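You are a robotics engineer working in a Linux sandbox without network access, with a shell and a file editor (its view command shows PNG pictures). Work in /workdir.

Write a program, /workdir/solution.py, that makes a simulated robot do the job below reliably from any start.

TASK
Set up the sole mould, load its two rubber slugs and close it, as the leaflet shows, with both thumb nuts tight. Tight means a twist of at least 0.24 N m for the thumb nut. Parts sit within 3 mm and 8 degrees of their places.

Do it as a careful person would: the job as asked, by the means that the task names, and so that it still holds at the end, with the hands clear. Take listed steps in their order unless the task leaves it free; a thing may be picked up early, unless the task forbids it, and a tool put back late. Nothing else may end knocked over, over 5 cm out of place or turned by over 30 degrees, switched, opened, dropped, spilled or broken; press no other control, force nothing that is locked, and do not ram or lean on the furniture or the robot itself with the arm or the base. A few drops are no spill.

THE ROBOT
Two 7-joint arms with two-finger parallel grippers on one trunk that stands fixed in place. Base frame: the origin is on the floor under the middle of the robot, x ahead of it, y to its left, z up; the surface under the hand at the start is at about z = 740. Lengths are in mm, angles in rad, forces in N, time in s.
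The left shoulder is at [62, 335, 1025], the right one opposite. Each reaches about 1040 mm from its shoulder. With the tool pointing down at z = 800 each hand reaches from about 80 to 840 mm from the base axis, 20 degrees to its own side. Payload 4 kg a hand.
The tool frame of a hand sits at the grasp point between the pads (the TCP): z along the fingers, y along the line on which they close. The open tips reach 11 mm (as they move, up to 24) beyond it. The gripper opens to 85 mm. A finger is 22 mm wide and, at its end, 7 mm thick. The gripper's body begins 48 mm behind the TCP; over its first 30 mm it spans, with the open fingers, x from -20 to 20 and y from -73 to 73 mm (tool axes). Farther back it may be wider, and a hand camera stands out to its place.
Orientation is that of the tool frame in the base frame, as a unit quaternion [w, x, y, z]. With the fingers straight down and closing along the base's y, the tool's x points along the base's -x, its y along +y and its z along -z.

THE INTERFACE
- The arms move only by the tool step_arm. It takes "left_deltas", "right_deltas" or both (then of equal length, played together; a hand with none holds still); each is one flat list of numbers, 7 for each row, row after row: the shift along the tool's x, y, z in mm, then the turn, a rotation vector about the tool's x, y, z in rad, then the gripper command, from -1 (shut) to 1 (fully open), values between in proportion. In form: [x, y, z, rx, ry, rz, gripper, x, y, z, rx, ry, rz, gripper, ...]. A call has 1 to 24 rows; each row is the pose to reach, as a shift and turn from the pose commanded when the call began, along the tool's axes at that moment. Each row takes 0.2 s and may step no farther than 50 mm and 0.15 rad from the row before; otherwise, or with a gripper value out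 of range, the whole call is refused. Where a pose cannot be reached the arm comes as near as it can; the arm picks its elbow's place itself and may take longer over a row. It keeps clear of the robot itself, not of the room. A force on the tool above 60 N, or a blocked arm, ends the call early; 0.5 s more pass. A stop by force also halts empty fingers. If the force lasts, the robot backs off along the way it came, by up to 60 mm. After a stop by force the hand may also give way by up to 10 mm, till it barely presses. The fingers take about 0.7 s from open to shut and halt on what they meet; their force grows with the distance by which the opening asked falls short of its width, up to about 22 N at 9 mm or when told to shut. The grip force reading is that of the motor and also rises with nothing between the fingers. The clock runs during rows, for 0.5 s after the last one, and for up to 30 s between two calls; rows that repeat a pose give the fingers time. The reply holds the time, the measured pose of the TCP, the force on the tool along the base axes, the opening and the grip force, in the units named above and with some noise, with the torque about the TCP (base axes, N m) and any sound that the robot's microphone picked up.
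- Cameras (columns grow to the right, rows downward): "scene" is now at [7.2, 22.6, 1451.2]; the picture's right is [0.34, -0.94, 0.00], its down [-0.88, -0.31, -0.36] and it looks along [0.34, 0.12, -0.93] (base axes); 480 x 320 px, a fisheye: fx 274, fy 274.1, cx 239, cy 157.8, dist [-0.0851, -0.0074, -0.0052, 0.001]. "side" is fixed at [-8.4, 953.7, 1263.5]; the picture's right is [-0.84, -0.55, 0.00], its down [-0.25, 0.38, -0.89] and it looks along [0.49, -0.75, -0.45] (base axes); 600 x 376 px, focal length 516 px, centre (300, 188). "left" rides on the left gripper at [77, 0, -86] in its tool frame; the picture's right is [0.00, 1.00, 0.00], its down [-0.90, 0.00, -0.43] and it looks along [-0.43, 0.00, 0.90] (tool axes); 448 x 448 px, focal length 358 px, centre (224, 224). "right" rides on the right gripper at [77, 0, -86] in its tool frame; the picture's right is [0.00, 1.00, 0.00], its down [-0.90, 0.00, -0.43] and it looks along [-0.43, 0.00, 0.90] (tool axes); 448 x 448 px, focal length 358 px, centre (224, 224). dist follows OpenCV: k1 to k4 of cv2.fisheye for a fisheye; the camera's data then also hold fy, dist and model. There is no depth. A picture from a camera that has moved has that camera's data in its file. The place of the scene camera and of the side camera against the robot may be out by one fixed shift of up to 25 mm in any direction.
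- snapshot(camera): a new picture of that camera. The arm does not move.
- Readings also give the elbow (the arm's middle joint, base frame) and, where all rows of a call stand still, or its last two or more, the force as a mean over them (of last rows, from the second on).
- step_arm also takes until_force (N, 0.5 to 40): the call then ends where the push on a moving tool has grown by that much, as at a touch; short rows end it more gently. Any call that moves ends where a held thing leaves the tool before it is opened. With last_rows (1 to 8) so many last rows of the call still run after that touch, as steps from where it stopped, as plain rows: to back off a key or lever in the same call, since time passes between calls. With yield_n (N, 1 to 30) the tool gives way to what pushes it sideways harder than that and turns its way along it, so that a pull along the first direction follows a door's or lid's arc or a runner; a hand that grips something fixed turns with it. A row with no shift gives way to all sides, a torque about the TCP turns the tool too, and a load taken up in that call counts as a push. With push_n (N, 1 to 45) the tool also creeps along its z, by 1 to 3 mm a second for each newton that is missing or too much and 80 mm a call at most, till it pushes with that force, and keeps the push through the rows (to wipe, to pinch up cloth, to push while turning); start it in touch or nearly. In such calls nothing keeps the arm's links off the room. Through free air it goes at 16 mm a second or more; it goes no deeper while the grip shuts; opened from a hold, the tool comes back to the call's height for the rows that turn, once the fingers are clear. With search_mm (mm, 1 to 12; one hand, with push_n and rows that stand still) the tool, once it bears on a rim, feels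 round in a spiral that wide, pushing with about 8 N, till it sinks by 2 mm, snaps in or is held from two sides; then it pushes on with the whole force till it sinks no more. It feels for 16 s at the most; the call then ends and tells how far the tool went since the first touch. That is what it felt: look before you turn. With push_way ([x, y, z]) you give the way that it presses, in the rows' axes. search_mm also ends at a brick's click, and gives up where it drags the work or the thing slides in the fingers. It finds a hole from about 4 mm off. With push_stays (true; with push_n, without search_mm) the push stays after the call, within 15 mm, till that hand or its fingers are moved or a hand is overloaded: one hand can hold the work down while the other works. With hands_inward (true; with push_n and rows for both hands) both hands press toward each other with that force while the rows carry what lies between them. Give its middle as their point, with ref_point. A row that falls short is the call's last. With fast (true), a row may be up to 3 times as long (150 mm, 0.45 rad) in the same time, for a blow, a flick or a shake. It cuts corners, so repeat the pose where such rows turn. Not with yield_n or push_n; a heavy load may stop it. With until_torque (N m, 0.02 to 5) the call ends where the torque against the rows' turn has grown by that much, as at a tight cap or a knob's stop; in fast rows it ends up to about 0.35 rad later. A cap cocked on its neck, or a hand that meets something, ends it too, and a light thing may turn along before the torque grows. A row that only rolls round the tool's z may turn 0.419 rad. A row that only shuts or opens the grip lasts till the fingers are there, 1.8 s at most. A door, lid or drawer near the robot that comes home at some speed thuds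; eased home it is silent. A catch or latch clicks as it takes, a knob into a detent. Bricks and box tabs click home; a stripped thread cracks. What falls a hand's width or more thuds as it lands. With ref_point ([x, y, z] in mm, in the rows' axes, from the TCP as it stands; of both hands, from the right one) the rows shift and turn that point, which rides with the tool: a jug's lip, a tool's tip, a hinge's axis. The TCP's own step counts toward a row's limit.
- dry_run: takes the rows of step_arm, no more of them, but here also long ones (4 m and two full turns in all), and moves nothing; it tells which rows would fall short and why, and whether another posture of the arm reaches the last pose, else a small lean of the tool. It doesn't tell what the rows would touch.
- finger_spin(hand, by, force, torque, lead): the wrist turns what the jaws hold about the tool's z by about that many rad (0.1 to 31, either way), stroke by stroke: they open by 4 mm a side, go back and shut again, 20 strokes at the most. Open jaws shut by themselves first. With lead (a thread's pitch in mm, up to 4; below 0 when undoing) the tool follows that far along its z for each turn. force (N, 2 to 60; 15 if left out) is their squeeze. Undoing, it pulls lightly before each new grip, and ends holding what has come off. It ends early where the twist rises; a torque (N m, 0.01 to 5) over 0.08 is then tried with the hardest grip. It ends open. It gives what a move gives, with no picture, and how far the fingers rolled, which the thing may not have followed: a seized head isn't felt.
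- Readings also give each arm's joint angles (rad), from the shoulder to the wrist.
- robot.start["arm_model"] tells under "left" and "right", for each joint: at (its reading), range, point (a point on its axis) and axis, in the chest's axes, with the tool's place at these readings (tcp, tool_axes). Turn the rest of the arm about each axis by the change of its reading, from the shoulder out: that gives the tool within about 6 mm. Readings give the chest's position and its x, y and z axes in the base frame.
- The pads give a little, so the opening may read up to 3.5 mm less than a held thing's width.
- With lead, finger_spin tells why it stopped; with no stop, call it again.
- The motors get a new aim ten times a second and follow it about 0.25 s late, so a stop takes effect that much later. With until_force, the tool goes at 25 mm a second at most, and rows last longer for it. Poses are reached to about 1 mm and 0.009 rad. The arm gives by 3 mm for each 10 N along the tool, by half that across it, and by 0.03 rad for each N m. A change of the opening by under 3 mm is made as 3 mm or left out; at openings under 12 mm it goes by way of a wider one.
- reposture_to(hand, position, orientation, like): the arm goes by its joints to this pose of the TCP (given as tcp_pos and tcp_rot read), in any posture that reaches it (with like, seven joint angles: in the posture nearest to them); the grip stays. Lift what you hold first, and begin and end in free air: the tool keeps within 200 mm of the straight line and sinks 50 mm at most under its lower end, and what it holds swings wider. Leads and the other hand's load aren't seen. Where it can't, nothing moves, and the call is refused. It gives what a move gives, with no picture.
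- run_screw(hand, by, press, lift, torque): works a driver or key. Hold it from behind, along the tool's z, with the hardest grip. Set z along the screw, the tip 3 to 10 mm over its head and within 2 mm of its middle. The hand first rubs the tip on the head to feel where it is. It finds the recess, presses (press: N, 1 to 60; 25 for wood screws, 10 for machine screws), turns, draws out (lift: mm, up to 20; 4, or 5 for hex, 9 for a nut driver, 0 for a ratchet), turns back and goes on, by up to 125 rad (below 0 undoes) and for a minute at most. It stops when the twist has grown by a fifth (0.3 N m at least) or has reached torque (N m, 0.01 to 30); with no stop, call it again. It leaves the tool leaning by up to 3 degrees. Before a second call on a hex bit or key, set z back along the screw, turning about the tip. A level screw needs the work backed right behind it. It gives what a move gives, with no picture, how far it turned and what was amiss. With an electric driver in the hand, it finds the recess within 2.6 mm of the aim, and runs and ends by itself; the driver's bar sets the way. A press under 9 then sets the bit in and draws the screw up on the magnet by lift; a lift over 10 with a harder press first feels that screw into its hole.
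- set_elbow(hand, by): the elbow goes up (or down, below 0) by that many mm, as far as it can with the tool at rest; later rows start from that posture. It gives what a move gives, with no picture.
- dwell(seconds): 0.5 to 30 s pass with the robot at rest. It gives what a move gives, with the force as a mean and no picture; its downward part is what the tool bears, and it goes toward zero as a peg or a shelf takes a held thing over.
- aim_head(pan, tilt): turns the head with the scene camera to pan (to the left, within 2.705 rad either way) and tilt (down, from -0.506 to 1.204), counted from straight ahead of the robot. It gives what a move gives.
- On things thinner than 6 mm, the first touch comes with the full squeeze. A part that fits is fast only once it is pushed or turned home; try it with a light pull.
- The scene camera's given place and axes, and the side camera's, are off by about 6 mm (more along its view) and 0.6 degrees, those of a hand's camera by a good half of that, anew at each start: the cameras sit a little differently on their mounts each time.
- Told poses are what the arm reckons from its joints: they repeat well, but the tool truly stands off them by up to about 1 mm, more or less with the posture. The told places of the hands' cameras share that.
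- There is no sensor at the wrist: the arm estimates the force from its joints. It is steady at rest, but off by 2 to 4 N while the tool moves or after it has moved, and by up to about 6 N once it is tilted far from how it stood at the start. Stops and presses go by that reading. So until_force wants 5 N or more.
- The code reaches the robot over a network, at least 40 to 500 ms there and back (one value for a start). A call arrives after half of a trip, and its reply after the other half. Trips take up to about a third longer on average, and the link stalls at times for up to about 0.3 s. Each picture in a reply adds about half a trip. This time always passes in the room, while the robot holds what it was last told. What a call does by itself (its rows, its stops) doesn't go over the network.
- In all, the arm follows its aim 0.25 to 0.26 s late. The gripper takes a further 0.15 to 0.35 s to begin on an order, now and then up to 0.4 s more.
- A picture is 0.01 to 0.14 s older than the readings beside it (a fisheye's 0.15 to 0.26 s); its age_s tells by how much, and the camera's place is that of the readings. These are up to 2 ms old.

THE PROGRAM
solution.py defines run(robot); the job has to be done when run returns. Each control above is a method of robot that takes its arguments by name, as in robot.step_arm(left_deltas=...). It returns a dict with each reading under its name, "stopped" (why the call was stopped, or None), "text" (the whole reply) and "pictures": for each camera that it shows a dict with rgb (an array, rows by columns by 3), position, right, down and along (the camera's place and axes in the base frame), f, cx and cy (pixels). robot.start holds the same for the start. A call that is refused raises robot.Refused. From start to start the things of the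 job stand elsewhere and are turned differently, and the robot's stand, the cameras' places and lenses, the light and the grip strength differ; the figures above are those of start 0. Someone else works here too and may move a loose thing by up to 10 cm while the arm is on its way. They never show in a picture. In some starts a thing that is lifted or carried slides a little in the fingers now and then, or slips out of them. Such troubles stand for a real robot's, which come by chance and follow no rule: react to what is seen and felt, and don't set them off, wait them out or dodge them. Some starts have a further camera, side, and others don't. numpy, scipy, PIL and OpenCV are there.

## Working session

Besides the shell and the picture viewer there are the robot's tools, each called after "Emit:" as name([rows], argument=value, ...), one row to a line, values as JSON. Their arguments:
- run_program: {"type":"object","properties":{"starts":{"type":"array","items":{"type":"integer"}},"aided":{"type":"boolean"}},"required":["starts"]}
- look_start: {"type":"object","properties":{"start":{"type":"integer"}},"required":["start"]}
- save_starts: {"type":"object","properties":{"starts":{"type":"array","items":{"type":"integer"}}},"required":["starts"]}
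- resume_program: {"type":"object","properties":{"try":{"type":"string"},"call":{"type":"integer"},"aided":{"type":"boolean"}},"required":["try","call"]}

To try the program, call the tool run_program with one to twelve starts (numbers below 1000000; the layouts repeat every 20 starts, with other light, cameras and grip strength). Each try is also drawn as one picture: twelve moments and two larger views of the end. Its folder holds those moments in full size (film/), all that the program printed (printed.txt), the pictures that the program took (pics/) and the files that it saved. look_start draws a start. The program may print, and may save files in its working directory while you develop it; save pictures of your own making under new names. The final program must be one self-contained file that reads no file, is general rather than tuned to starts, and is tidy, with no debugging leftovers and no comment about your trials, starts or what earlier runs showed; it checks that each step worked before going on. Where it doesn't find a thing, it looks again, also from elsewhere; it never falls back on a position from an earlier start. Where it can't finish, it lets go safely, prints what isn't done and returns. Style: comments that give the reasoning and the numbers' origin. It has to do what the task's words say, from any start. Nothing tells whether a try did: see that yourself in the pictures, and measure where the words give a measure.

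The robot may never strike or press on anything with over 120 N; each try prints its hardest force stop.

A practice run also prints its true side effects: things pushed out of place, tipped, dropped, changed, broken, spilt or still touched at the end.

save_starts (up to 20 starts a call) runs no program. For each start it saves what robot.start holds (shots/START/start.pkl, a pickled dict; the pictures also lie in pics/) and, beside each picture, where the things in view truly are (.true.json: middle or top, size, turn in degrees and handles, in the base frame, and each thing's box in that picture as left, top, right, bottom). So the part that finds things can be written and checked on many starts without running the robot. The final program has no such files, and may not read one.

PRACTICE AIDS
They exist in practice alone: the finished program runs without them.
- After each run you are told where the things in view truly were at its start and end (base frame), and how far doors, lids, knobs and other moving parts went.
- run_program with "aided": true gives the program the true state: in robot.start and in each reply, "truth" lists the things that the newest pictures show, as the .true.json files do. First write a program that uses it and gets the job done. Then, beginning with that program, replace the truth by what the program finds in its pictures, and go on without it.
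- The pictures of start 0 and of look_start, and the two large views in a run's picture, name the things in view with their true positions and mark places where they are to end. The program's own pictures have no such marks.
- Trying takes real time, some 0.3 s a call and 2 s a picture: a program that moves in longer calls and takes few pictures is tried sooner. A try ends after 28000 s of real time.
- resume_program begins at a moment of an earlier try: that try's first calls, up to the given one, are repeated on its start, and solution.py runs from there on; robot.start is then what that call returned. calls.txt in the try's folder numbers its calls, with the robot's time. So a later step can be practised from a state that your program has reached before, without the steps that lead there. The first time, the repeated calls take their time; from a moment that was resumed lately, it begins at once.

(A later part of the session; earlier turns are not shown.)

Emit:
run_program(starts=[0])

```text
start 0: the program ran to its end; ended at 156 s after 136 calls; force stops 0; side effects: none; picture: runs/004_start0/film.png
truly, at the start (base frame, mm): guide pin middle [575.0, 26.0, 778.0], turned -90.0 degrees; guide pin middle [575.0, -38.0, 778.0], turned -90.0 degrees; guide pin middle [575.0, -102.0, 778.0], turned -90.0 degrees; guide pin middle [575.0, -166.0, 778.0], turned -90.0 degrees; core pin middle [315.0, 152.0, 752.0], turned 12.0 degrees; core pin middle [442.0, -261.0, 752.0], turned 88.0 degrees; core pin middle [520.0, -102.0, 761.0], turned -90.0 degrees; core pin middle [503.0, -166.0, 761.0], turned 116.0 degrees; heel tread plate middle [447.0, 15.0, 754.0], turned -90.0 degrees; size insert middle [383.0, -36.0, 754.0], turned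 167.0 degrees; toe tread plate middle [448.0, -153.0, 754.0], turned -90.0 degrees; rubber slug middle [325.0, 196.0, 747.0], turned -110.0 degrees; rubber slug middle [356.0, 138.0, 747.0], turned -167.0 degrees; red cavity half middle [328.0, 447.0, 762.0], turned -90.0 degrees; silver cavity half middle [412.0, 496.0, 762.0], turned -89.0 degrees; mould lid middle [525.0, 498.0, 778.0], turned -89.0 degrees
truly, at the end (base frame, mm): guide pin middle [575.0, 26.0, 778.0], turned -90.0 degrees; guide pin middle [575.0, -38.0, 778.0], turned -90.0 degrees; guide pin middle [575.0, -102.0, 778.0], turned -90.0 degrees; guide pin middle [575.0, -166.0, 778.0], turned -90.0 degrees; core pin middle [315.0, 152.0, 752.0], turned 12.0 degrees; core pin middle [442.0, -261.0, 752.0], turned 88.0 degrees; core pin middle [520.0, -102.0, 761.0], turned -90.0 degrees; core pin middle [503.0, -166.0, 761.0], turned 116.0 degrees; heel tread plate middle [447.0, 15.0, 754.0], turned -90.0 degrees; size insert middle [383.0, -36.0, 754.0], turned 167.0 degrees; toe tread plate middle [448.0, -153.0, 754.0], turned -90.0 degrees; rubber slug middle [325.0, 196.0, 747.0], turned -110.0 degrees; rubber slug middle [356.0, 138.0, 747.0], turned -167.0 degrees; red cavity half middle [328.0, 447.0, 762.0], turned -90.0 degrees; silver cavity half middle [412.0, 496.0, 762.0], turned -89.0 degrees; mould lid middle [525.0, 498.0, 778.0], turned -89.0 degrees
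.0, 0.0, 0.0], [0.0, 1.0, 0.0], [0.0, 0.0, 1.0]]
head pan, tilt: [0.342, 1.201]
OFF .374, 0.911, 0.042]
right_contact_force: [1.9, 1.7, 1.1]
right_wrist_torque: [-0.29, 0.37, -0.14]
right_gripper_width: 85.1
right_gripper_force: 0.1
right_joint angles: [-0.885, 1.36, -2.051, 2.534, 1.367, 1.492, 2.197]
right_elbow: [308.8, -657.0, 1118.1]
right hand out of reach, approached as far as the arm can: row 6 (row 6: joint 4 at its end (1 is at the shoulder); short by 3.0 mm and 0.052 rad)
right joints allow a turn about the tool's z of: [6.283, -0.873]
chest position: [-0.1, -0.0, 1024.9]
chest axes: [[1.0, 0.0, 0.0], [0.0, 1.0, 0.0], [0.0, 0.0, 1.0]]
head pan, tilt: [0.342, 1.201]
OFF 375, 0.91, 0.044]
right_contact_force: [2.1, 2.0, 0.8]
right_wrist_torque: [-0.31, 0.38, -0.16]
right_gripper_width: 85.1
right_gripper_force: 0.2
right_joint angles: [-0.885, 1.363, -2.051, 2.532, 1.365, 1.492, 2.203]
right_elbow: [309.0, -656.8, 1116.9]
right hand out of reach, approached as far as the arm can: row 1 (row 1: joint 4 at its end (1 is at the shoulder); short by 24.0 mm and 0.087 rad)
right joints allow a turn about the tool's z of: [6.283, -0.873]
chest position: [-0.1, -0.0, 1024.9]
chest axes: [[1.0, 0.0, 0.0], [0.0, 1.0, 0.0], [0.0, 0.0, 1.0]]
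head pan, tilt: [0.342, 1.201]
OFF 0.253, 0.937, 0.062]
right_contact_force: [0.3, 2.5, 1.3]
right_wrist_torque: [-0.28, 0.12, -0.41]
right_gripper_width: 85.1
right_gripper_force: 0.0
right_joint angles: [-0.946, 1.386, -1.871, 2.534, 1.66, 1.367, 2.007]
right_elbow: [289.9, -672.0, 1107.9]
right hand out of reach, approached as far as the arm can: row 1 (row 1: joint 4 at its end (1 is at the shoulder); short by 17.0 mm and 0.0 rad)
right joints allow a turn about the tool's z of: [5.061, -1.047]
chest position: [-0.1, -0.0, 1024.9]
chest axes: [[1.0, 0.0, 0.0], [0.0, 1.0, 0.0], [0.0, 0.0, 1.0]]
head pan, tilt: [0.342, 1.201]
OFF 5, 0.811, 0.002]
right_contact_force: [-2.0, 1.5, 1.6]
right_wrist_torque: [-0.19, -0.25, 0.09]
right_gripper_width: 85.1
right_gripper_force: 0.1
right_joint angles: [-0.103, 1.606, -2.058, 1.463, 1.663, 2.051, 3.061]
right_elbow: [477.0, -388.0, 1015.2]
right hand out of reach, approached as far as the arm can: row 10 (row 10: joint 6, 7 at its end (1 is at the shoulder); short by 1.0 mm and 0.14 rad)
right joints allow a turn about the tool's z of: [6.109, 0.0]
chest position: [-0.1, -0.0, 1024.9]
chest axes: [[1.0, 0.0, 0.0], [0.0, 1.0, 0.0], [0.0, 0.0, 1.0]]
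head pan, tilt: [0.342, 1.201]
```

```bash
cd /workdir; cat > dev/mont.py <<'E'
import pickle,cv2,numpy as np,sys
def mont(ims,cols,out,scale=1,labels=None):
    ims=[cv2.resize(np.ascontiguousarray(i),None,fx=scale,fy=scale,interpolation=cv2.INTER_CUBIC if scale>=1 else cv2.INTER_AREA) for i in ims]
    if labels:
        for i,l in zip(ims,labels): cv2.putText(i,str(l),(3,14),0,0.5,(255,255,0),1)
    H=max(i.shape[0] for i in ims);W=max(i.shape[1] for i in ims)
    ims=[cv2.copyMakeBorder(i,0,H-i.shape[0],0,W-i.shape[1],0) for i in ims]
    while len(ims)%cols: ims.append(np.zeros_like(ims[0]))
    cv2.imwrite(out,np.vstack([np.hstack(ims[i:i+cols]) for i in range(0,len(ims),cols)])[...,::-1])
E
python3 - <<'E'
import sys;sys.path.insert(0,'/workdir/dev')
from mont import *
S=pickle.load(open('/workdir/runs/004_start0/shots.pkl','rb'))
print([(i,s[0]) for i,s in enumerate(S)])
idx=[8,11,13,14,16,17,19,20,22]
mont([S[i][2]['rgb'] for i in idx],3,'/workdir/pics/a.png',1.2,idx)
idx=[23,26,29,31,32,34,35,37,38,40,41,43]
mont([S[i][2]['rgb'][124:324,124:324] for i in idx],4,'/workdir/pics/b.png',2,idx)
E
```

```text
[(0, 'base'), (1, 'base'), (2, 'base'), (3, 'base'), (4, 'base'), (5, 'base'), (6, 'base'), (7, 'base'), (8, 'base'), (9, 'base'), (10, 'base'), (11, 'base'), (12, 'base'), (13, 'base'), (14, 'red'), (15, 'red'), (16, 'red'), (17, 'sil'), (18, 'sil'), (19, 'sil'), (20, 'lid'), (21, 'lid'), (22, 'lid'), (23, 'heel'), (24, 'heel'), (25, 'heel'), (26, 'size'), (27, 'size'), (28, 'size'), (29, 'toe'), (30, 'toe'), (31, 'toe'), (32, 'nut'), (33, 'nut'), (34, 'nut'), (35, 'spacer'), (36, 'spacer'), (37, 'spacer'), (38, 'core'), (39, 'core'), (40, 'core'), (41, 'slug'), (42, 'slug'), (43, 'slug'), (44, 'rack'), (45, 'rack'), (46, 'rack')]
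```

View /workdir/pics/a.png

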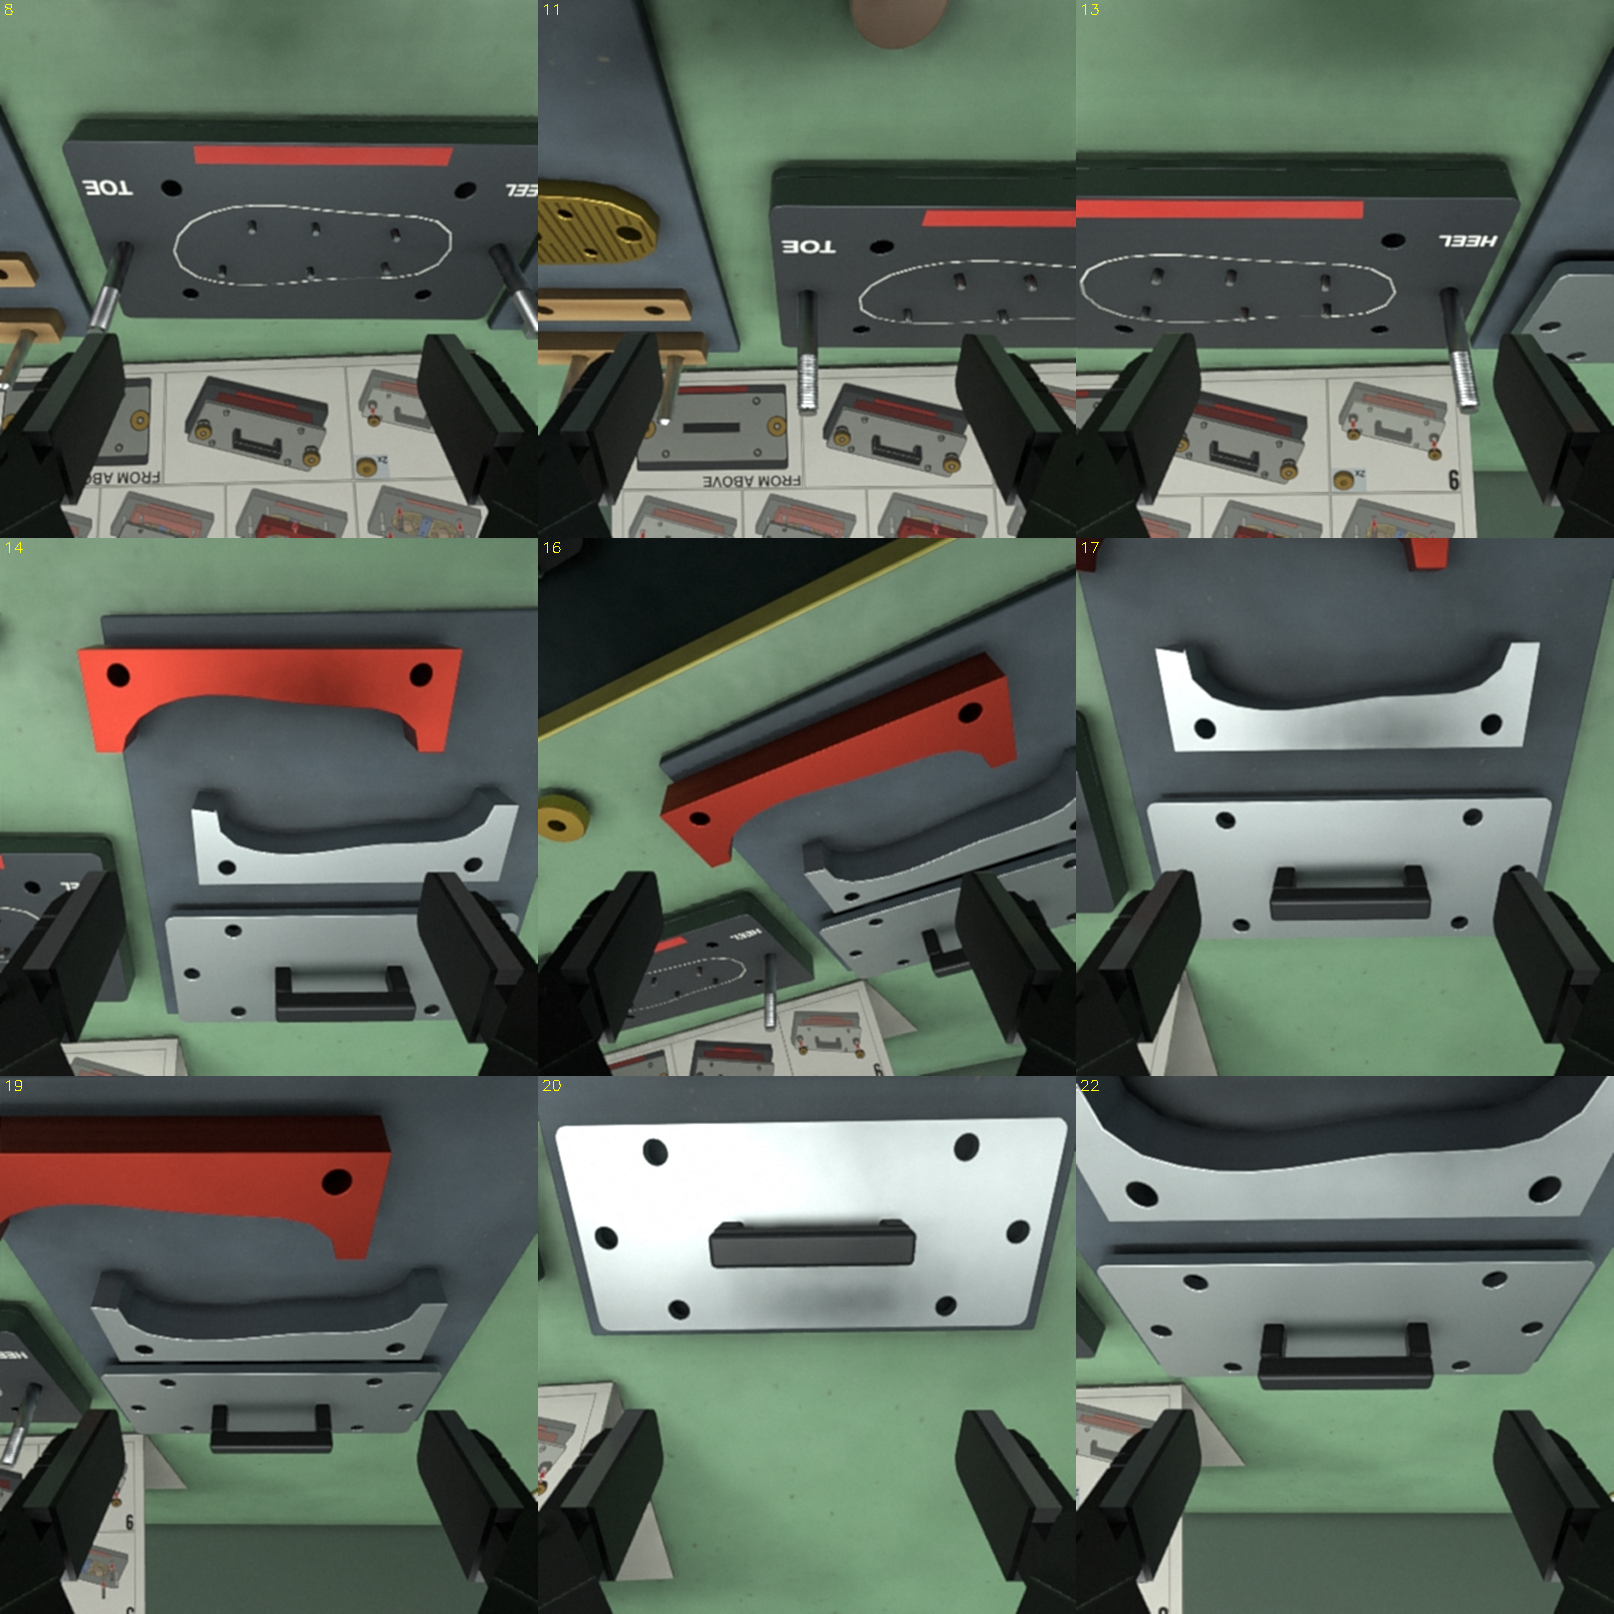

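View /workdir/pics/b.png

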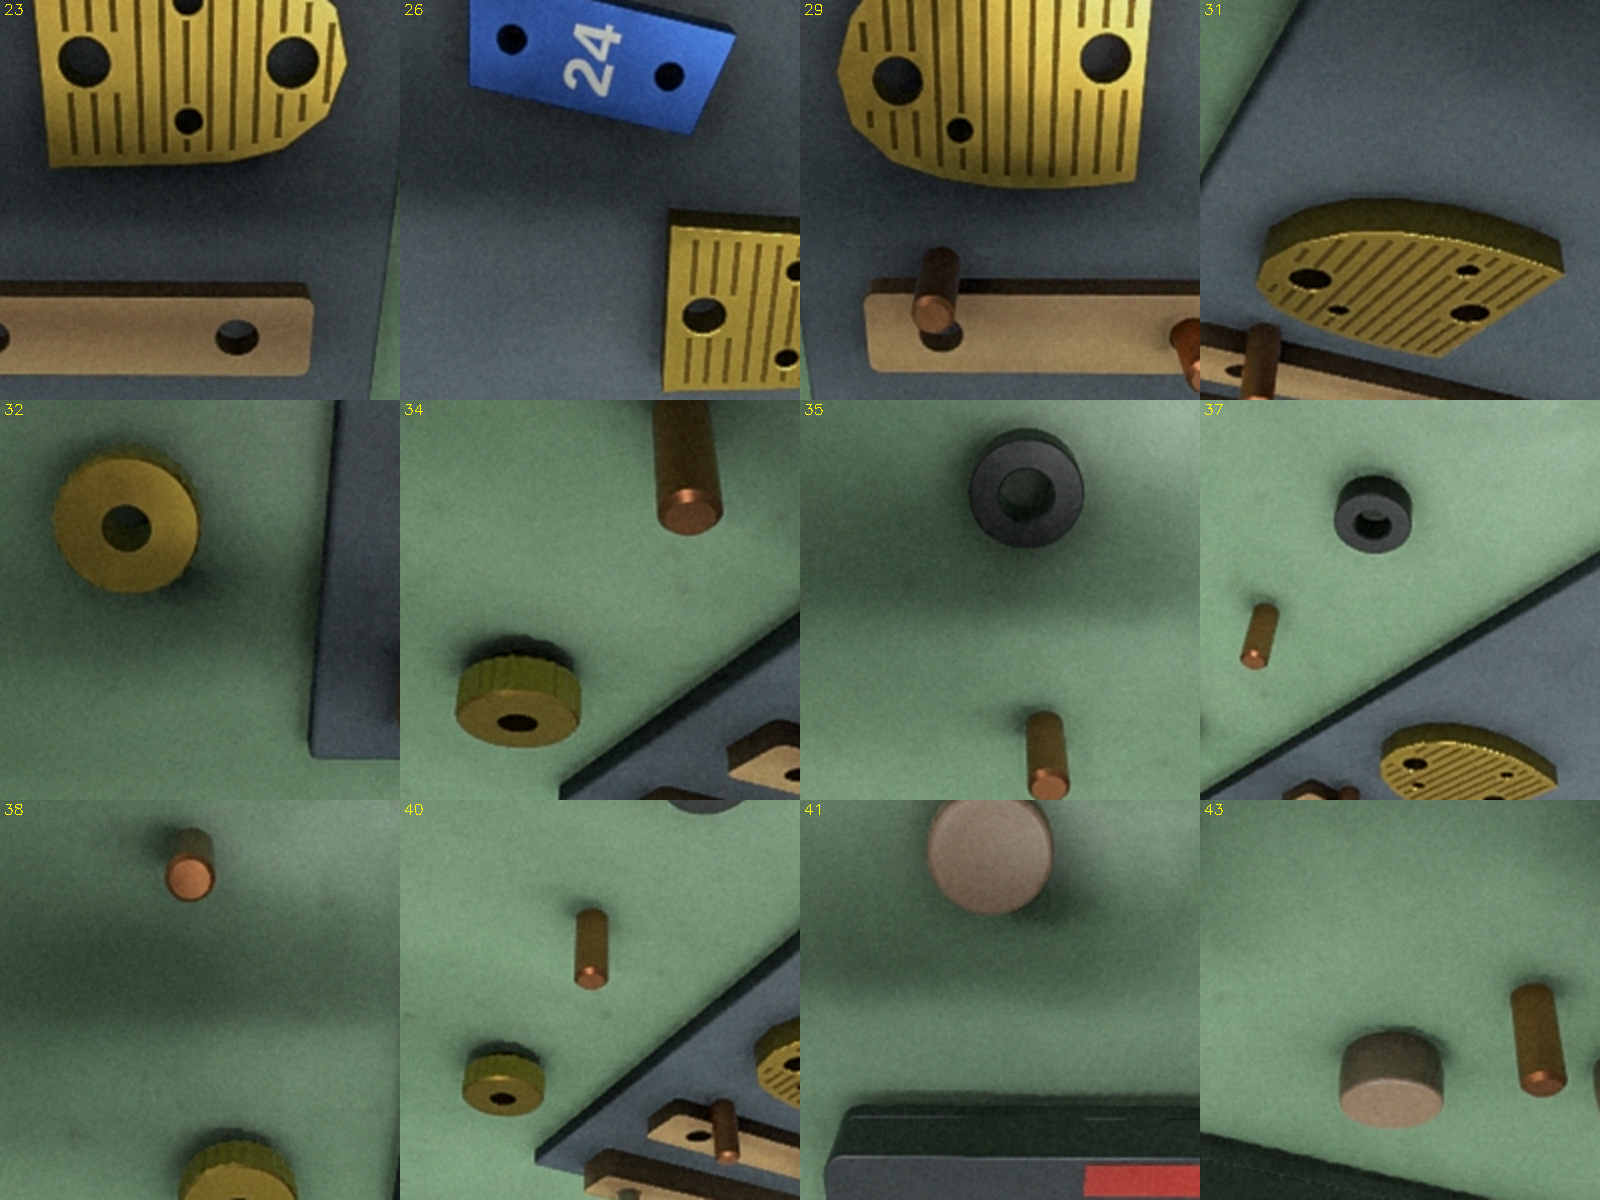

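```bash
cd /workdir; cat > dev/geo.py <<'E'
import pickle,cv2,numpy as np,sys
from scipy.spatial.transform import Rotation as Rot
from scipy.optimize import least_squares
from scipy import ndimage as ndi
from mont import mont
def camof(pic,cal=None):
    R=np.array([pic['right'],pic['down'],pic['along']],float).T
    u,_,vt=np.linalg.svd(R);R=u@vt;p=np.array(pic['position'],float)
    if cal is not None:
        p=p+R@cal[:3];R=R@Rot.from_rotvec(np.array(cal[3:6])/100).as_matrix()
    f=pic['f']*(1+(cal[6]/100 if cal is not None and len(cal)>6 else 0))
    return p,R,f
def proj(c,X,c0=223.5):
    q=(np.asarray(X,float)-c[0])@c[1];return q[...,:2]/q[...,2:]*c[2]+c0
def back(c,uv,z,c0=223.5):
    uv=np.asarray(uv,float);d=np.concatenate([(uv-c0)/c[2],np.ones(uv.shape[:-1]+(1,))],-1)@c[1].T
    return c[0]+d*((z-c[0][2])/d[...,2:])
def ortho(img,c,ctr,w,h,s,yaw=-90):
    # image x along direction yaw, image up = +90 deg from it
    a=np.radians(yaw);ex=np.array([np.cos(a),np.sin(a),0]);ey=np.array([-np.sin(a),np.cos(a),0])
    xs=np.arange(-w*s,w*s+1)/s;ys=-np.arange(-h*s,h*s+1)/s
    X=np.array(ctr,float)+xs[None,:,None]*ex+ys[:,None,None]*ey
    uv=proj(c,X).astype(np.float32)
    return cv2.remap(img,uv[...,0],uv[...,1],cv2.INTER_CUBIC)
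def grid(im,w,h,s,st=10):
    im=im.copy()
    for x in range(-int(w//st)*st,int(w)+1,st):
        cv2.line(im,(int((x+w)*s),0),(int((x+w)*s),6),(255,255,0),1);cv2.putText(im,str(x),(int((x+w)*s)-8,18),0,0.35,(255,255,0),1)
        for y in range(-int(h//st)*st,int(h)+1,st): cv2.circle(im,(int((x+w)*s),int((h-y)*s)),1,(255,0,255),-1)
    for y in range(-int(h//st)*st,int(h)+1,st): cv2.putText(im,str(y),(2,int((h-y)*s)+3),0,0.35,(255,255,0),1)
    return im
def circle(img,c,ctr,r0,pol=1,span=2.5):
    # returns subpixel edge px for circle near ctr; pol=+1 brighter outside
    g=cv2.GaussianBlur(img.astype(np.float32).mean(2),(0,0),0.6)
    ctr=np.array(ctr,float)
    for it,sp in enumerate((span,span,1.2,0.8)):
        a=np.linspace(0,2*np.pi,40,endpoint=False);d=np.c_[np.cos(a),np.sin(a),0*a];rs=r0+np.arange(-sp,sp+.01,.05)
        uv=proj(c,ctr+d[:,None]*rs[None,:,None]);v=ndi.map_coordinates(g,[uv[...,1],uv[...,0]],order=3,mode='nearest')
        gr=np.gradient(v,axis=1)*pol;k=gr.argmax(1);P=ctr+d*rs[k][:,None]
        o=least_squares(lambda x:np.hypot(P[:,0]-x[0],P[:,1]-x[1])-x[2],[ctr[0],ctr[1],r0],loss='cauchy',f_scale=.2)
        ctr[:2]=o.x[:2]
        if it>0:r0=o.x[2]
    return ctr,r0,np.median(np.abs(o.fun))
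E
cat > dev/g1.py <<'E'
from geo import *
S=pickle.load(open('/workdir/runs/004_start0/shots.pkl','rb'))
ims=[grid(ortho(S[i][2]['rgb'],camof(S[i][2]),[450,195,760],140,85,3),140,85,3,20) for i in (0,2,4,1)]
mont(ims,2,'/workdir/pics/a.png')
E
cd dev; python3 g1.py
```

```text
(no output)
```

View /workdir/pics/a.png

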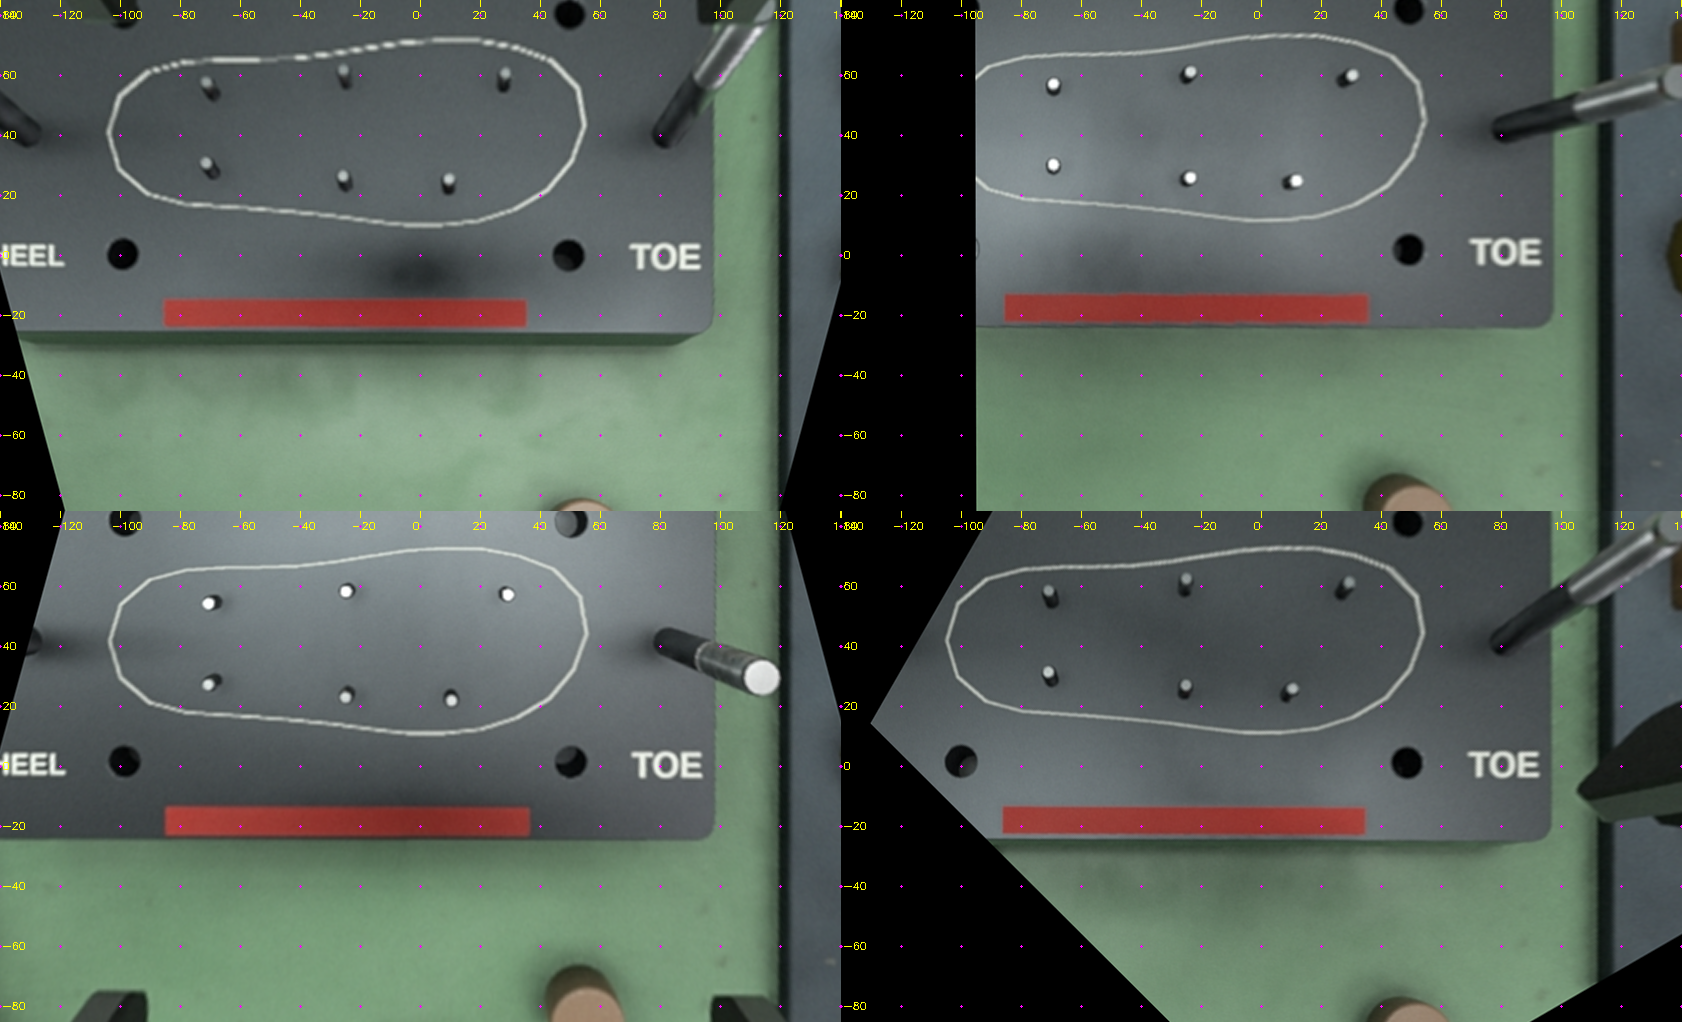

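```bash
cd /workdir/dev; cat > g2.py <<'E'
from geo import *
S=pickle.load(open('/workdir/runs/004_start0/shots.pkl','rb'))+[('base','left',o['pictures']['left']) for c,o in pickle.load(open('/workdir/runs/003_start0/shots.pkl','rb'))[-3:]]
V=[s[2] for s in S if s[0]=='base']
H=np.array([[451,294,760],[451,145,760],[531,294,760],[531,145,760]],float)
cal=np.zeros(7)
for it in range(2):
    obs=[]
    for i,p in enumerate(V):
        c=camof(p,cal)
        for j,h in enumerate(H):
            uv=proj(c,h)
            if uv.min()<15 or uv.max()>433 or (uv[1]>262 and abs(uv[0]-224)>105):continue
            ctr,r,e=circle(p['rgb'],c,h,5.3)
            if e<0.15 and 4.8<r<5.8: obs.append((i,j,proj(c,ctr),r))
    def res(x):
        X=np.c_[x[7:15].reshape(4,2),np.full(4,x[15])]
        return np.concatenate([proj(camof(V[i],x[:7]),X[j])-uv for i,j,uv,r in obs]+[[x[6]*PF]])
    for PF in (0.01,100):
        o=least_squares(res,np.r_[cal,H[:,:2].ravel(),760],loss='soft_l1',f_scale=.5)
        print(PF,len(obs),o.x.round(2),'rms',o.fun.std())
    cal=o.x[:7];H=np.c_[o.x[7:15].reshape(4,2),np.full(4,o.x[15])]
print(np.median([o_[3] for o_ in obs]))
R=o.fun[:-1].reshape(-1,2)
for i in range(len(V)):print(i,[tuple(r.round(1).tolist()) for r,ob in zip(R,obs) if ob[0]==i])
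np.save('calL0.npy',cal)
E
python3 g2.py
```

```text
0.01 37 [-1.2100e+00  1.2200e+00 -2.1100e+00 -2.6000e-01  3.0000e-01 -2.2000e-01
  2.8000e-01  4.5113e+02  2.9352e+02  4.5117e+02  1.4562e+02  5.3097e+02
  2.9356e+02  5.3110e+02  1.4570e+02  7.6303e+02] rms 0.3763325964498129
100 37 [-1.2600e+00  1.1600e+00 -1.5800e+00 -2.8000e-01  3.2000e-01 -2.2000e-01
  0.0000e+00  4.5111e+02  2.9353e+02  4.5116e+02  1.4559e+02  5.3100e+02
  2.9357e+02  5.3113e+02  1.4569e+02  7.6298e+02] rms 0.3802475215082267
0.01 38 [-1.0900e+00  1.3000e+00 -2.3300e+00 -2.7000e-01  2.5000e-01 -2.1000e-01
  3.5000e-01  4.5117e+02  2.9344e+02  4.5116e+02  1.4565e+02  5.3090e+02
  2.9352e+02  5.3102e+02  1.4570e+02  7.6329e+02] rms 0.37637455273085146
100 38 [-1.1500e+00  1.2200e+00 -1.6900e+00 -3.0000e-01  2.7000e-01 -2.1000e-01
  0.0000e+00  4.5115e+02  2.9345e+02  4.5115e+02  1.4561e+02  5.3094e+02
  2.9353e+02  5.3107e+02  1.4570e+02  7.6325e+02] rms 0.3811591423943541
5.096660895404668
0 [(0.3, 0.4), (0.6, 0.6), (0.8, 0.1)]
1 [(-0.4, 0.0), (-0.4, 0.1), (-0.3, -0.1)]
2 [(-0.4, -0.2), (-0.4, -0.3)]
3 [(-0.3, -0.0), (-0.3, 0.0), (-0.0, 0.1)]
4 [(0.2, -0.5), (0.2, -0.2), (0.1, -0.4), (0.5, -0.6)]
5 [(-0.6, 0.3), (0.2, 0.1), (0.4, -0.2)]
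6 [(-1.2, 1.1), (-1.0, 0.6)]
7 [(0.1, 0.3), (0.1, 0.2), (0.1, 0.1)]
8 [(-0.1, 0.2), (0.0, 0.4)]
9 [(-0.3, -0.1)]
10 [(0.2, 0.0), (0.4, -0.3)]
11 []
12 [(-0.5, -0.3), (-0.2, -0.6)]
13 [(0.4, -0.3)]
14 [(-0.0, 0.2), (-0.1, 0.1)]
15 [(-0.0, 0.1), (0.0, -0.3)]
16 [(0.3, 0.4), (0.5, 0.1), (0.3, -0.1)]
```

```bash
cd /workdir/dev; cat > g3.py <<'E'
from geo import *
S=pickle.load(open('/workdir/runs/004_start0/shots.pkl','rb'))
cal=np.load('calL0.npy')
a=grid(ortho(S[4][2]['rgb'],camof(S[4][2],cal),[491.05,219.6,763.2],128,70,6),128,70,6)
b=[grid(ortho(S[i][2]['rgb'],camof(S[i][2]),c,42,36,6,y),42,36,6) for i,c,y in ((23,[447,15,759],-90),(26,[383,-36,759],167),(29,[448,-153,759],-90))]
b=np.hstack(b);W=max(a.shape[1],b.shape[1])
cv2.imwrite('/workdir/pics/a.png',np.vstack([cv2.copyMakeBorder(i,0,0,0,W-i.shape[1],0) for i in (a,b)])[...,::-1])
E
python3 g3.py
```

```text
(no output)
```

View /workdir/pics/a.png

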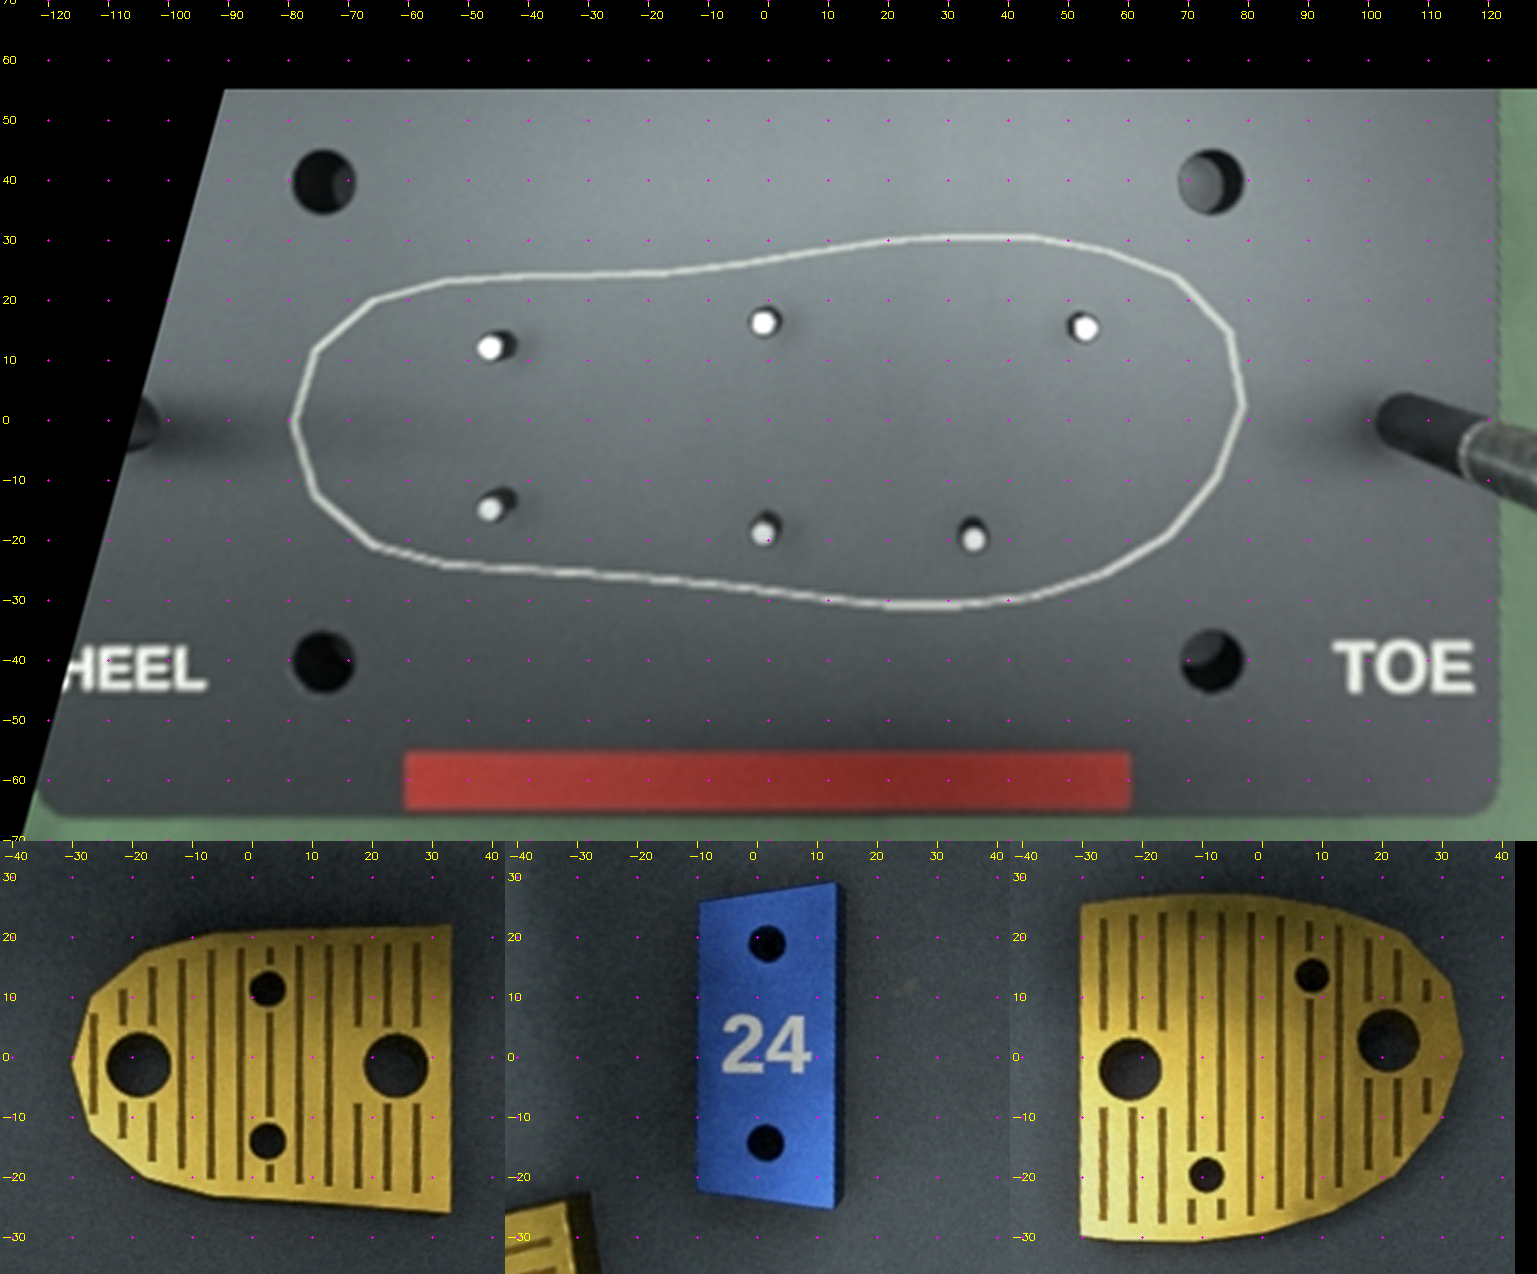

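```bash
cd /workdir/dev; cat > g4.py <<'E'
from geo import *
np.set_printoptions(suppress=True,linewidth=200)
S=pickle.load(open('/workdir/runs/004_start0/shots.pkl','rb'))
cal=np.load('calL0.npy')
def R2(a): a=np.radians(a);return np.array([[np.cos(a),-np.sin(a)],[np.sin(a),np.cos(a)]])
def part(i,c,yaw,holes_img,holes_true,cal=None,extra=()):
    p=S[i][2];cam=camof(p,cal);z=c[2]
    for it in range(3):
        if it==0: W=[np.r_[np.array(c[:2])+R2(yaw)@h[:2],z] for h in np.array(holes_img)];rs=[h[2] for h in holes_img]
        o=[circle(p['rgb'],cam,w,r,span=2) for w,r in zip(W,rs)];uv=proj(cam,np.array([q[0] for q in o]));rs=[q[1] for q in o]
        T=np.array(holes_true,float);n=len(T)
        f=least_squares(lambda x:(proj(cam,np.c_[T@R2(x[3]).T+x[:2],np.full(n,x[2])])-uv[:n]).ravel(),[c[0],c[1],z,yaw])
        z=f.x[2];W=back(cam,uv,z)
    print(S[i][0],f.x.round(2),'holes',((W[:,:2]-f.x[:2])@R2(f.x[3])).round(2).tolist(),np.round(rs,2))
    return cam,f.x
def contour(i,cam,x,w,h,cx,cy,maskf):
    s=8;c=np.r_[x[:2]+R2(x[3])@[cx,cy],x[2]]
    im=ortho(S[i][2]['rgb'],cam,c,w,h,s,x[3]);m=maskf(cv2.GaussianBlur(im,(0,0),2).astype(float)).astype(np.uint8)
    cs=max(cv2.findContours(m,cv2.RETR_EXTERNAL,cv2.CHAIN_APPROX_NONE)[0],key=cv2.contourArea)
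    P=cv2.approxPolyDP(cs,2.2,True)[:,0];cv2.polylines(im,[P],True,(255,0,255),1)
    print(np.c_[P[:,0]/s-w+cx,h-P[:,1]/s+cy].round(1).tolist())
    return grid(im,w,h,s)
ims=[]
cam,x=part(23,[447,15,759],-90,[(2.6,11.5,3),(2.6,-14,3),(-19,-1.3,5.3),(24,-1.3,5.3)],[(-44,13),(-44,-13)])
ims.append(contour(23,cam,x,40,36,-45,0,lambda a:a[...,0]>100))
cam,x=part(26,[383,-36,759],167,[(1.6,19,3),(1.4,-14.3,3)],[(0,17),(0,-17)])
ims.append(contour(26,cam,x,20,36,0,0,lambda a:a[...,2]>115))
cam,x=part(29,[448,-153,759],-90,[(-9,-19.5,3),(8.3,13.6,3),(-22,-2,5.3),(21,3,5.3)],[(34,-18),(52,16)])
ims.append(contour(29,cam,x,40,36,45,0,lambda a:(a[...,0]>75)&(a[...,0]>a[...,2]+25)))
a=np.hstack(ims);ims=[a]
cam,x=part(14,[328,447,775],-90,[(-74,-14,5.3),(74,-14,5.3)],[(-74,-40),(74,-40)],cal)
ims.append(contour(14,cam,x,97,30,0,-26,lambda a:a[...,0]>110))
cam,x=part(17,[412,496,775],-89,[(-74,14,5.3),(74,14,5.3)],[(-74,40),(74,40)],cal)
ims.append(contour(17,cam,x,97,30,0,26,lambda a:a[...,0]>135))
cam,x=part(20,[525,498,764],-89,[(-74,-40,5.5),(74,-40,5.5),(-74,40,5.5),(74,40,5.5),(106,0,5.5),(-106,0,5.5)],[(-74,-40),(74,-40),(-74,40),(74,40)],cal)
contour(20,cam,x,125,60,0,0,lambda a:a[...,0]>135)
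W=max(i.shape[1] for i in ims)
cv2.imwrite('/workdir/pics/a.png',cv2.resize(np.vstack([cv2.copyMakeBorder(i,0,0,0,W-i.shape[1],0) for i in ims]),None,fx=.6,fy=.6,interpolation=cv2.INTER_AREA)[...,::-1])
# dowel tops, stud tops, handle
def tri(obs):
    A=0;B=0
    for i,uv in obs:
        c=camof(S[i][2],cal);d=back(c,uv,0)-c[0];d/=np.linalg.norm(d);M=np.eye(3)-np.outer(d,d);A=A+M;B=B+M@c[0]
    return np.linalg.solve(A,B)
for d in [(-44,13),(-44,-13),(0,17),(0,-17),(34,-18),(52,16)]:
    obs=[]
    for i in (0,1,2,3,4):
        c=camof(S[i][2],cal);w=np.array([491.05+d[1],219.6-d[0],770.]);q,r,e=circle(S[i][2]['rgb'],c,w,1.9,-1,1.2)
        if e<.12:obs.append((i,proj(c,q)))
    X=tri(obs);print(d,len(obs),np.round([219.6-X[1],X[0]-491.05,X[2]],2),r)
E
python3 g4.py
```

```text
heel [446.63 -31.62 755.27 -90.05] holes [[-44.0, 13.0], [-44.0, -13.0], [-66.05, 0.01], [-22.03, -0.1]] [3.1  3.19 5.58 5.55]
[[-74.1, 11.6], [-77.5, 0.8], [-76.8, -3.4], [-74.4, -11.4], [-65.4, -19.0], [-53.2, -22.4], [-32.0, -23.5], [-14.1, -25.1], [-12.8, -24.9], [-13.0, 12.8], [-13.8, 15.9], [-14.6, 15.4], [-16.0, 15.5], [-17.1, 16.6], [-17.4, 16.4], [-17.9, 7.0], [-18.9, 6.5], [-19.2, 6.9], [-19.8, 16.2], [-21.8, 17.4], [-22.5, 15.8], [-22.8, 7.1], [-23.8, 6.5], [-24.4, 7.4], [-24.2, 11.1], [-24.8, 15.9], [-25.4, 16.2], [-25.9, 15.5], [-27.1, 16.8], [-27.6, 15.9], [-27.9, 7.2], [-28.2, 6.6], [-28.9, 6.6], [-29.2, 7.2], [-29.6, 16.2], [-30.0, 17.2], [-31.1, 16.5], [-31.6, 17.6], [-32.2, 17.8], [-33.0, 7.6], [-33.2, -20.5], [-34.1, -20.1], [-34.0, 0.8], [-34.5, 15.1], [-35.0, 17.8], [-36.6, 17.6], [-37.2, 18.2], [-37.6, 16.5], [-38.2, 1.2], [-38.1, -19.9], [-38.5, -20.1], [-39.0, -19.9], [-39.4, 16.0], [-39.9, 19.1], [-40.5, 18.2], [-41.5, 18.4], [-42.2, 19.1], [-42.2, 17.8], [-43.0, 16.9],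 [-44.5, 17.2], [-45.1, 19.6], [-45.9, 19.6], [-46.1, 18.6], [-47.5, 19.0], [-48.0, 14.0], [-48.2, -16.1], [-48.6, -19.4], [-49.0, -19.0], [-49.5, 20.4], [-51.2, 20.0], [-52.0, 20.8], [-54.1, 21.6], [-64.6, 19.1]]
size [381.85 -37.94 755.55 166.57] holes [[0.0, 17.0], [0.0, -17.0]] [3.16 3.15]
[[11.1, 27.4], [-5.1, 24.9], [-11.0, 23.4], [-11.2, 21.4], [-10.5, 16.1], [-7.0, 11.9], [-7.0, 9.4], [-8.0, 8.9], [-8.0, 7.9], [-7.5, 7.2], [-7.9, 6.6], [-7.9, 4.8], [-7.5, 4.5], [-6.8, 5.4], [-5.9, 5.1], [-7.6, 2.8], [-7.5, 1.9], [-6.1, 1.4], [-6.8, 1.0], [-8.4, 1.4], [-8.1, 0.1], [-9.1, -0.1], [-8.9, -1.2], [-9.8, -1.9], [-9.2, -6.8], [-8.8, -7.6], [-9.6, -10.1], [-9.8, -12.0], [-10.4, -12.5], [-9.9, -13.2], [-10.8, -13.8], [-11.1, -15.0], [-11.0, -19.2], [-10.5, -20.4], [-11.0, -24.1], [-10.5, -24.6], [-6.8, -25.6], [10.4, -28.2], [11.6, -27.9], [11.5, 26.9]]
toe [ 446.86 -109.5   755.64  -90.03] holes [[34.0, -18.0], [52.0, 16.0], [21.0, 0.0], [64.99, 4.94]] [3.01 2.94 5.38 5.37]
[[12.8, 28.0], [12.4, 26.9], [12.0, -12.8], [12.4, -18.5], [12.0, -21.4], [12.4, -27.6], [13.2, -28.6], [14.8, -29.1], [19.5, -29.5], [32.2, -29.6], [44.0, -28.0], [55.9, -24.1], [65.9, -18.2], [73.8, -8.8], [77.8, 2.9], [75.6, 14.1], [67.0, 23.2], [61.9, 25.1], [57.9, 26.0], [57.2, 26.6], [53.6, 27.4], [50.5, 27.2], [50.0, 27.6], [49.4, 26.4], [50.2, 25.8], [48.9, 24.5], [48.2, 24.6], [48.6, 25.2], [47.9, 25.8], [47.4, 23.6], [46.5, 8.8], [45.5, 24.5], [45.1, 25.5], [44.1, 25.2], [42.9, 26.4], [42.2, 23.2], [41.9, 10.5], [41.5, 9.0], [41.0, 21.6], [40.4, 25.2], [39.4, 24.6], [38.2, 24.6], [37.8, 25.2], [36.5, 12.4], [35.9, 23.1], [35.4, 25.4], [34.4, 26.4], [33.0, 25.9], [32.4, 24.5], [31.6, 18.9], [31.8, 16.1], [31.5, 15.9], [31.2, 16.2], [31.1, 21.4], [30.4, 27.0], [31.5, 27.9], [31.8, 29.4], [22.1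, 29.2]]
red [356.1  446.6  774.15 -89.71] holes [[-74.0, -40.0], [74.0, -40.0]] [5.52 5.53]
[[97.0, 4.0], [78.1, 4.0], [77.9, 0.6], [74.4, -9.1], [66.0, -18.9], [56.2, -24.8], [43.6, -28.8], [31.1, -30.4], [15.0, -30.0], [-11.9, -26.9], [-32.8, -25.9], [-54.4, -23.6], [-66.0, -20.1], [-74.2, -13.0], [-75.4, -11.5], [-78.2, -1.2], [-78.9, -0.4], [-91.1, -0.2], [-92.1, -0.9], [-92.4, -1.9], [-92.0, -51.1], [-91.1, -52.0], [-22.6, -51.8], [87.2, -52.5], [87.6, -52.8], [87.4, -53.1], [82.2, -54.8], [79.4, -54.9], [79.1, -56.0], [97.0, -56.0]]
sil [387.36 494.5  773.93 -89.08] holes [[-74.0, 40.0], [74.0, 40.0]] [5.4 5.4]
[[92.0, 51.5], [91.2, 52.2], [43.5, 52.1], [30.9, 51.8], [3.8, 51.9], [-16.0, 51.0], [-15.9, 50.5], [-14.8, 50.4], [-12.9, 49.1], [-11.8, 49.2], [-10.6, 47.9], [-9.9, 48.2], [-10.0, 47.2], [-10.9, 46.0], [-11.6, 45.8], [-11.6, 44.5], [-12.2, 44.4], [-12.8, 42.9], [-14.2, 41.8], [-15.6, 41.4], [-15.4, 40.4], [-17.5, 40.0], [-18.2, 39.1], [-20.1, 38.2], [-21.4, 36.5], [-23.6, 36.1], [-24.4, 37.4], [-25.4, 36.6], [-26.1, 37.5], [-27.1, 37.1], [-28.4, 37.8], [-30.4, 37.5], [-31.4, 37.9], [-31.9, 38.8], [-32.8, 38.5], [-33.4, 38.9], [-34.0, 38.4], [-35.8, 38.1], [-36.2, 38.8], [-37.9, 38.4], [-39.0, 39.2], [-40.5, 39.5], [-41.0, 40.5], [-40.6, 41.5], [-42.4, 43.6], [-42.2, 44.6], [-43.2, 46.6], [-42.4, 46.8], [-40.6, 49.6], [-39.1, 49.8], [-37.6, 50.6], [-37.6, 51.0], [-45.6, 51.5], [-91.1, 52.0], [-91.8, 51.5], [-91.9, 48.8], [-91.8, 1.2], [-91.1, 0.6], [-78.5, 0.8], [-75.5, 11.4], [-74.5, 12.9], [-65.8, 20.4], [-53.4, 24.1], [-36.1, 25.0], [-16.4, 25.2], [13.6, 29.6], [32.6, 31.2], [43.6, 30.9], [55.2, 28.8], [67.8, 24.2], [76.5, 14.9], [77.8, 2.1], [79.9, 2.6], [91.1, 0.5], [91.9, 1.0]]
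lid [526.6  497.3  762.89 -89.15] holes [[-73.97, -40.01], [73.98, -39.99], [-74.05, 40.03], [74.02, 39.97], [105.99, -0.04], [-106.08, -0.01]] [5.96 5.9  5.78 5.78 5.83 5.87]
[[119.2, 48.5], [117.6, 50.6], [115.6, 51.6], [106.5, 52.0], [38.0, 52.0], [-1.1, 51.6], [-17.2, 51.0], [-47.0, 51.6], [-54.1, 51.4], [-59.1, 51.8], [-74.6, 51.5], [-111.0, 51.9], [-116.5, 51.1], [-119.0, 48.9], [-119.9, 44.9], [-120.0, -45.0], [-119.6, -47.9], [-118.0, -50.1], [-116.5, -51.2], [-114.6, -51.9], [-28.0, -51.6], [114.2, -52.0], [116.2, -51.5], [118.4, -50.0], [119.8, -47.8], [120.0, -46.5], [119.9, 46.0]]
(-44, 13) 4 [-43.88  12.92 770.61] 1.7769659515714624
(-44, -13) 5 [-43.87 -12.96 770.53] 1.6618993111333153
(0, 17) 5 [  0.06  17.   770.46] 1.719871078756567
(0, -17) 5 [  0.06 -16.95 770.27] 1.640515014219468
(34, -18) 5 [ 34.07 -17.87 770.29] 1.6339782079958562
(52, 16) 5 [ 52.05  16.12 770.3 ] 1.759439023297531
```

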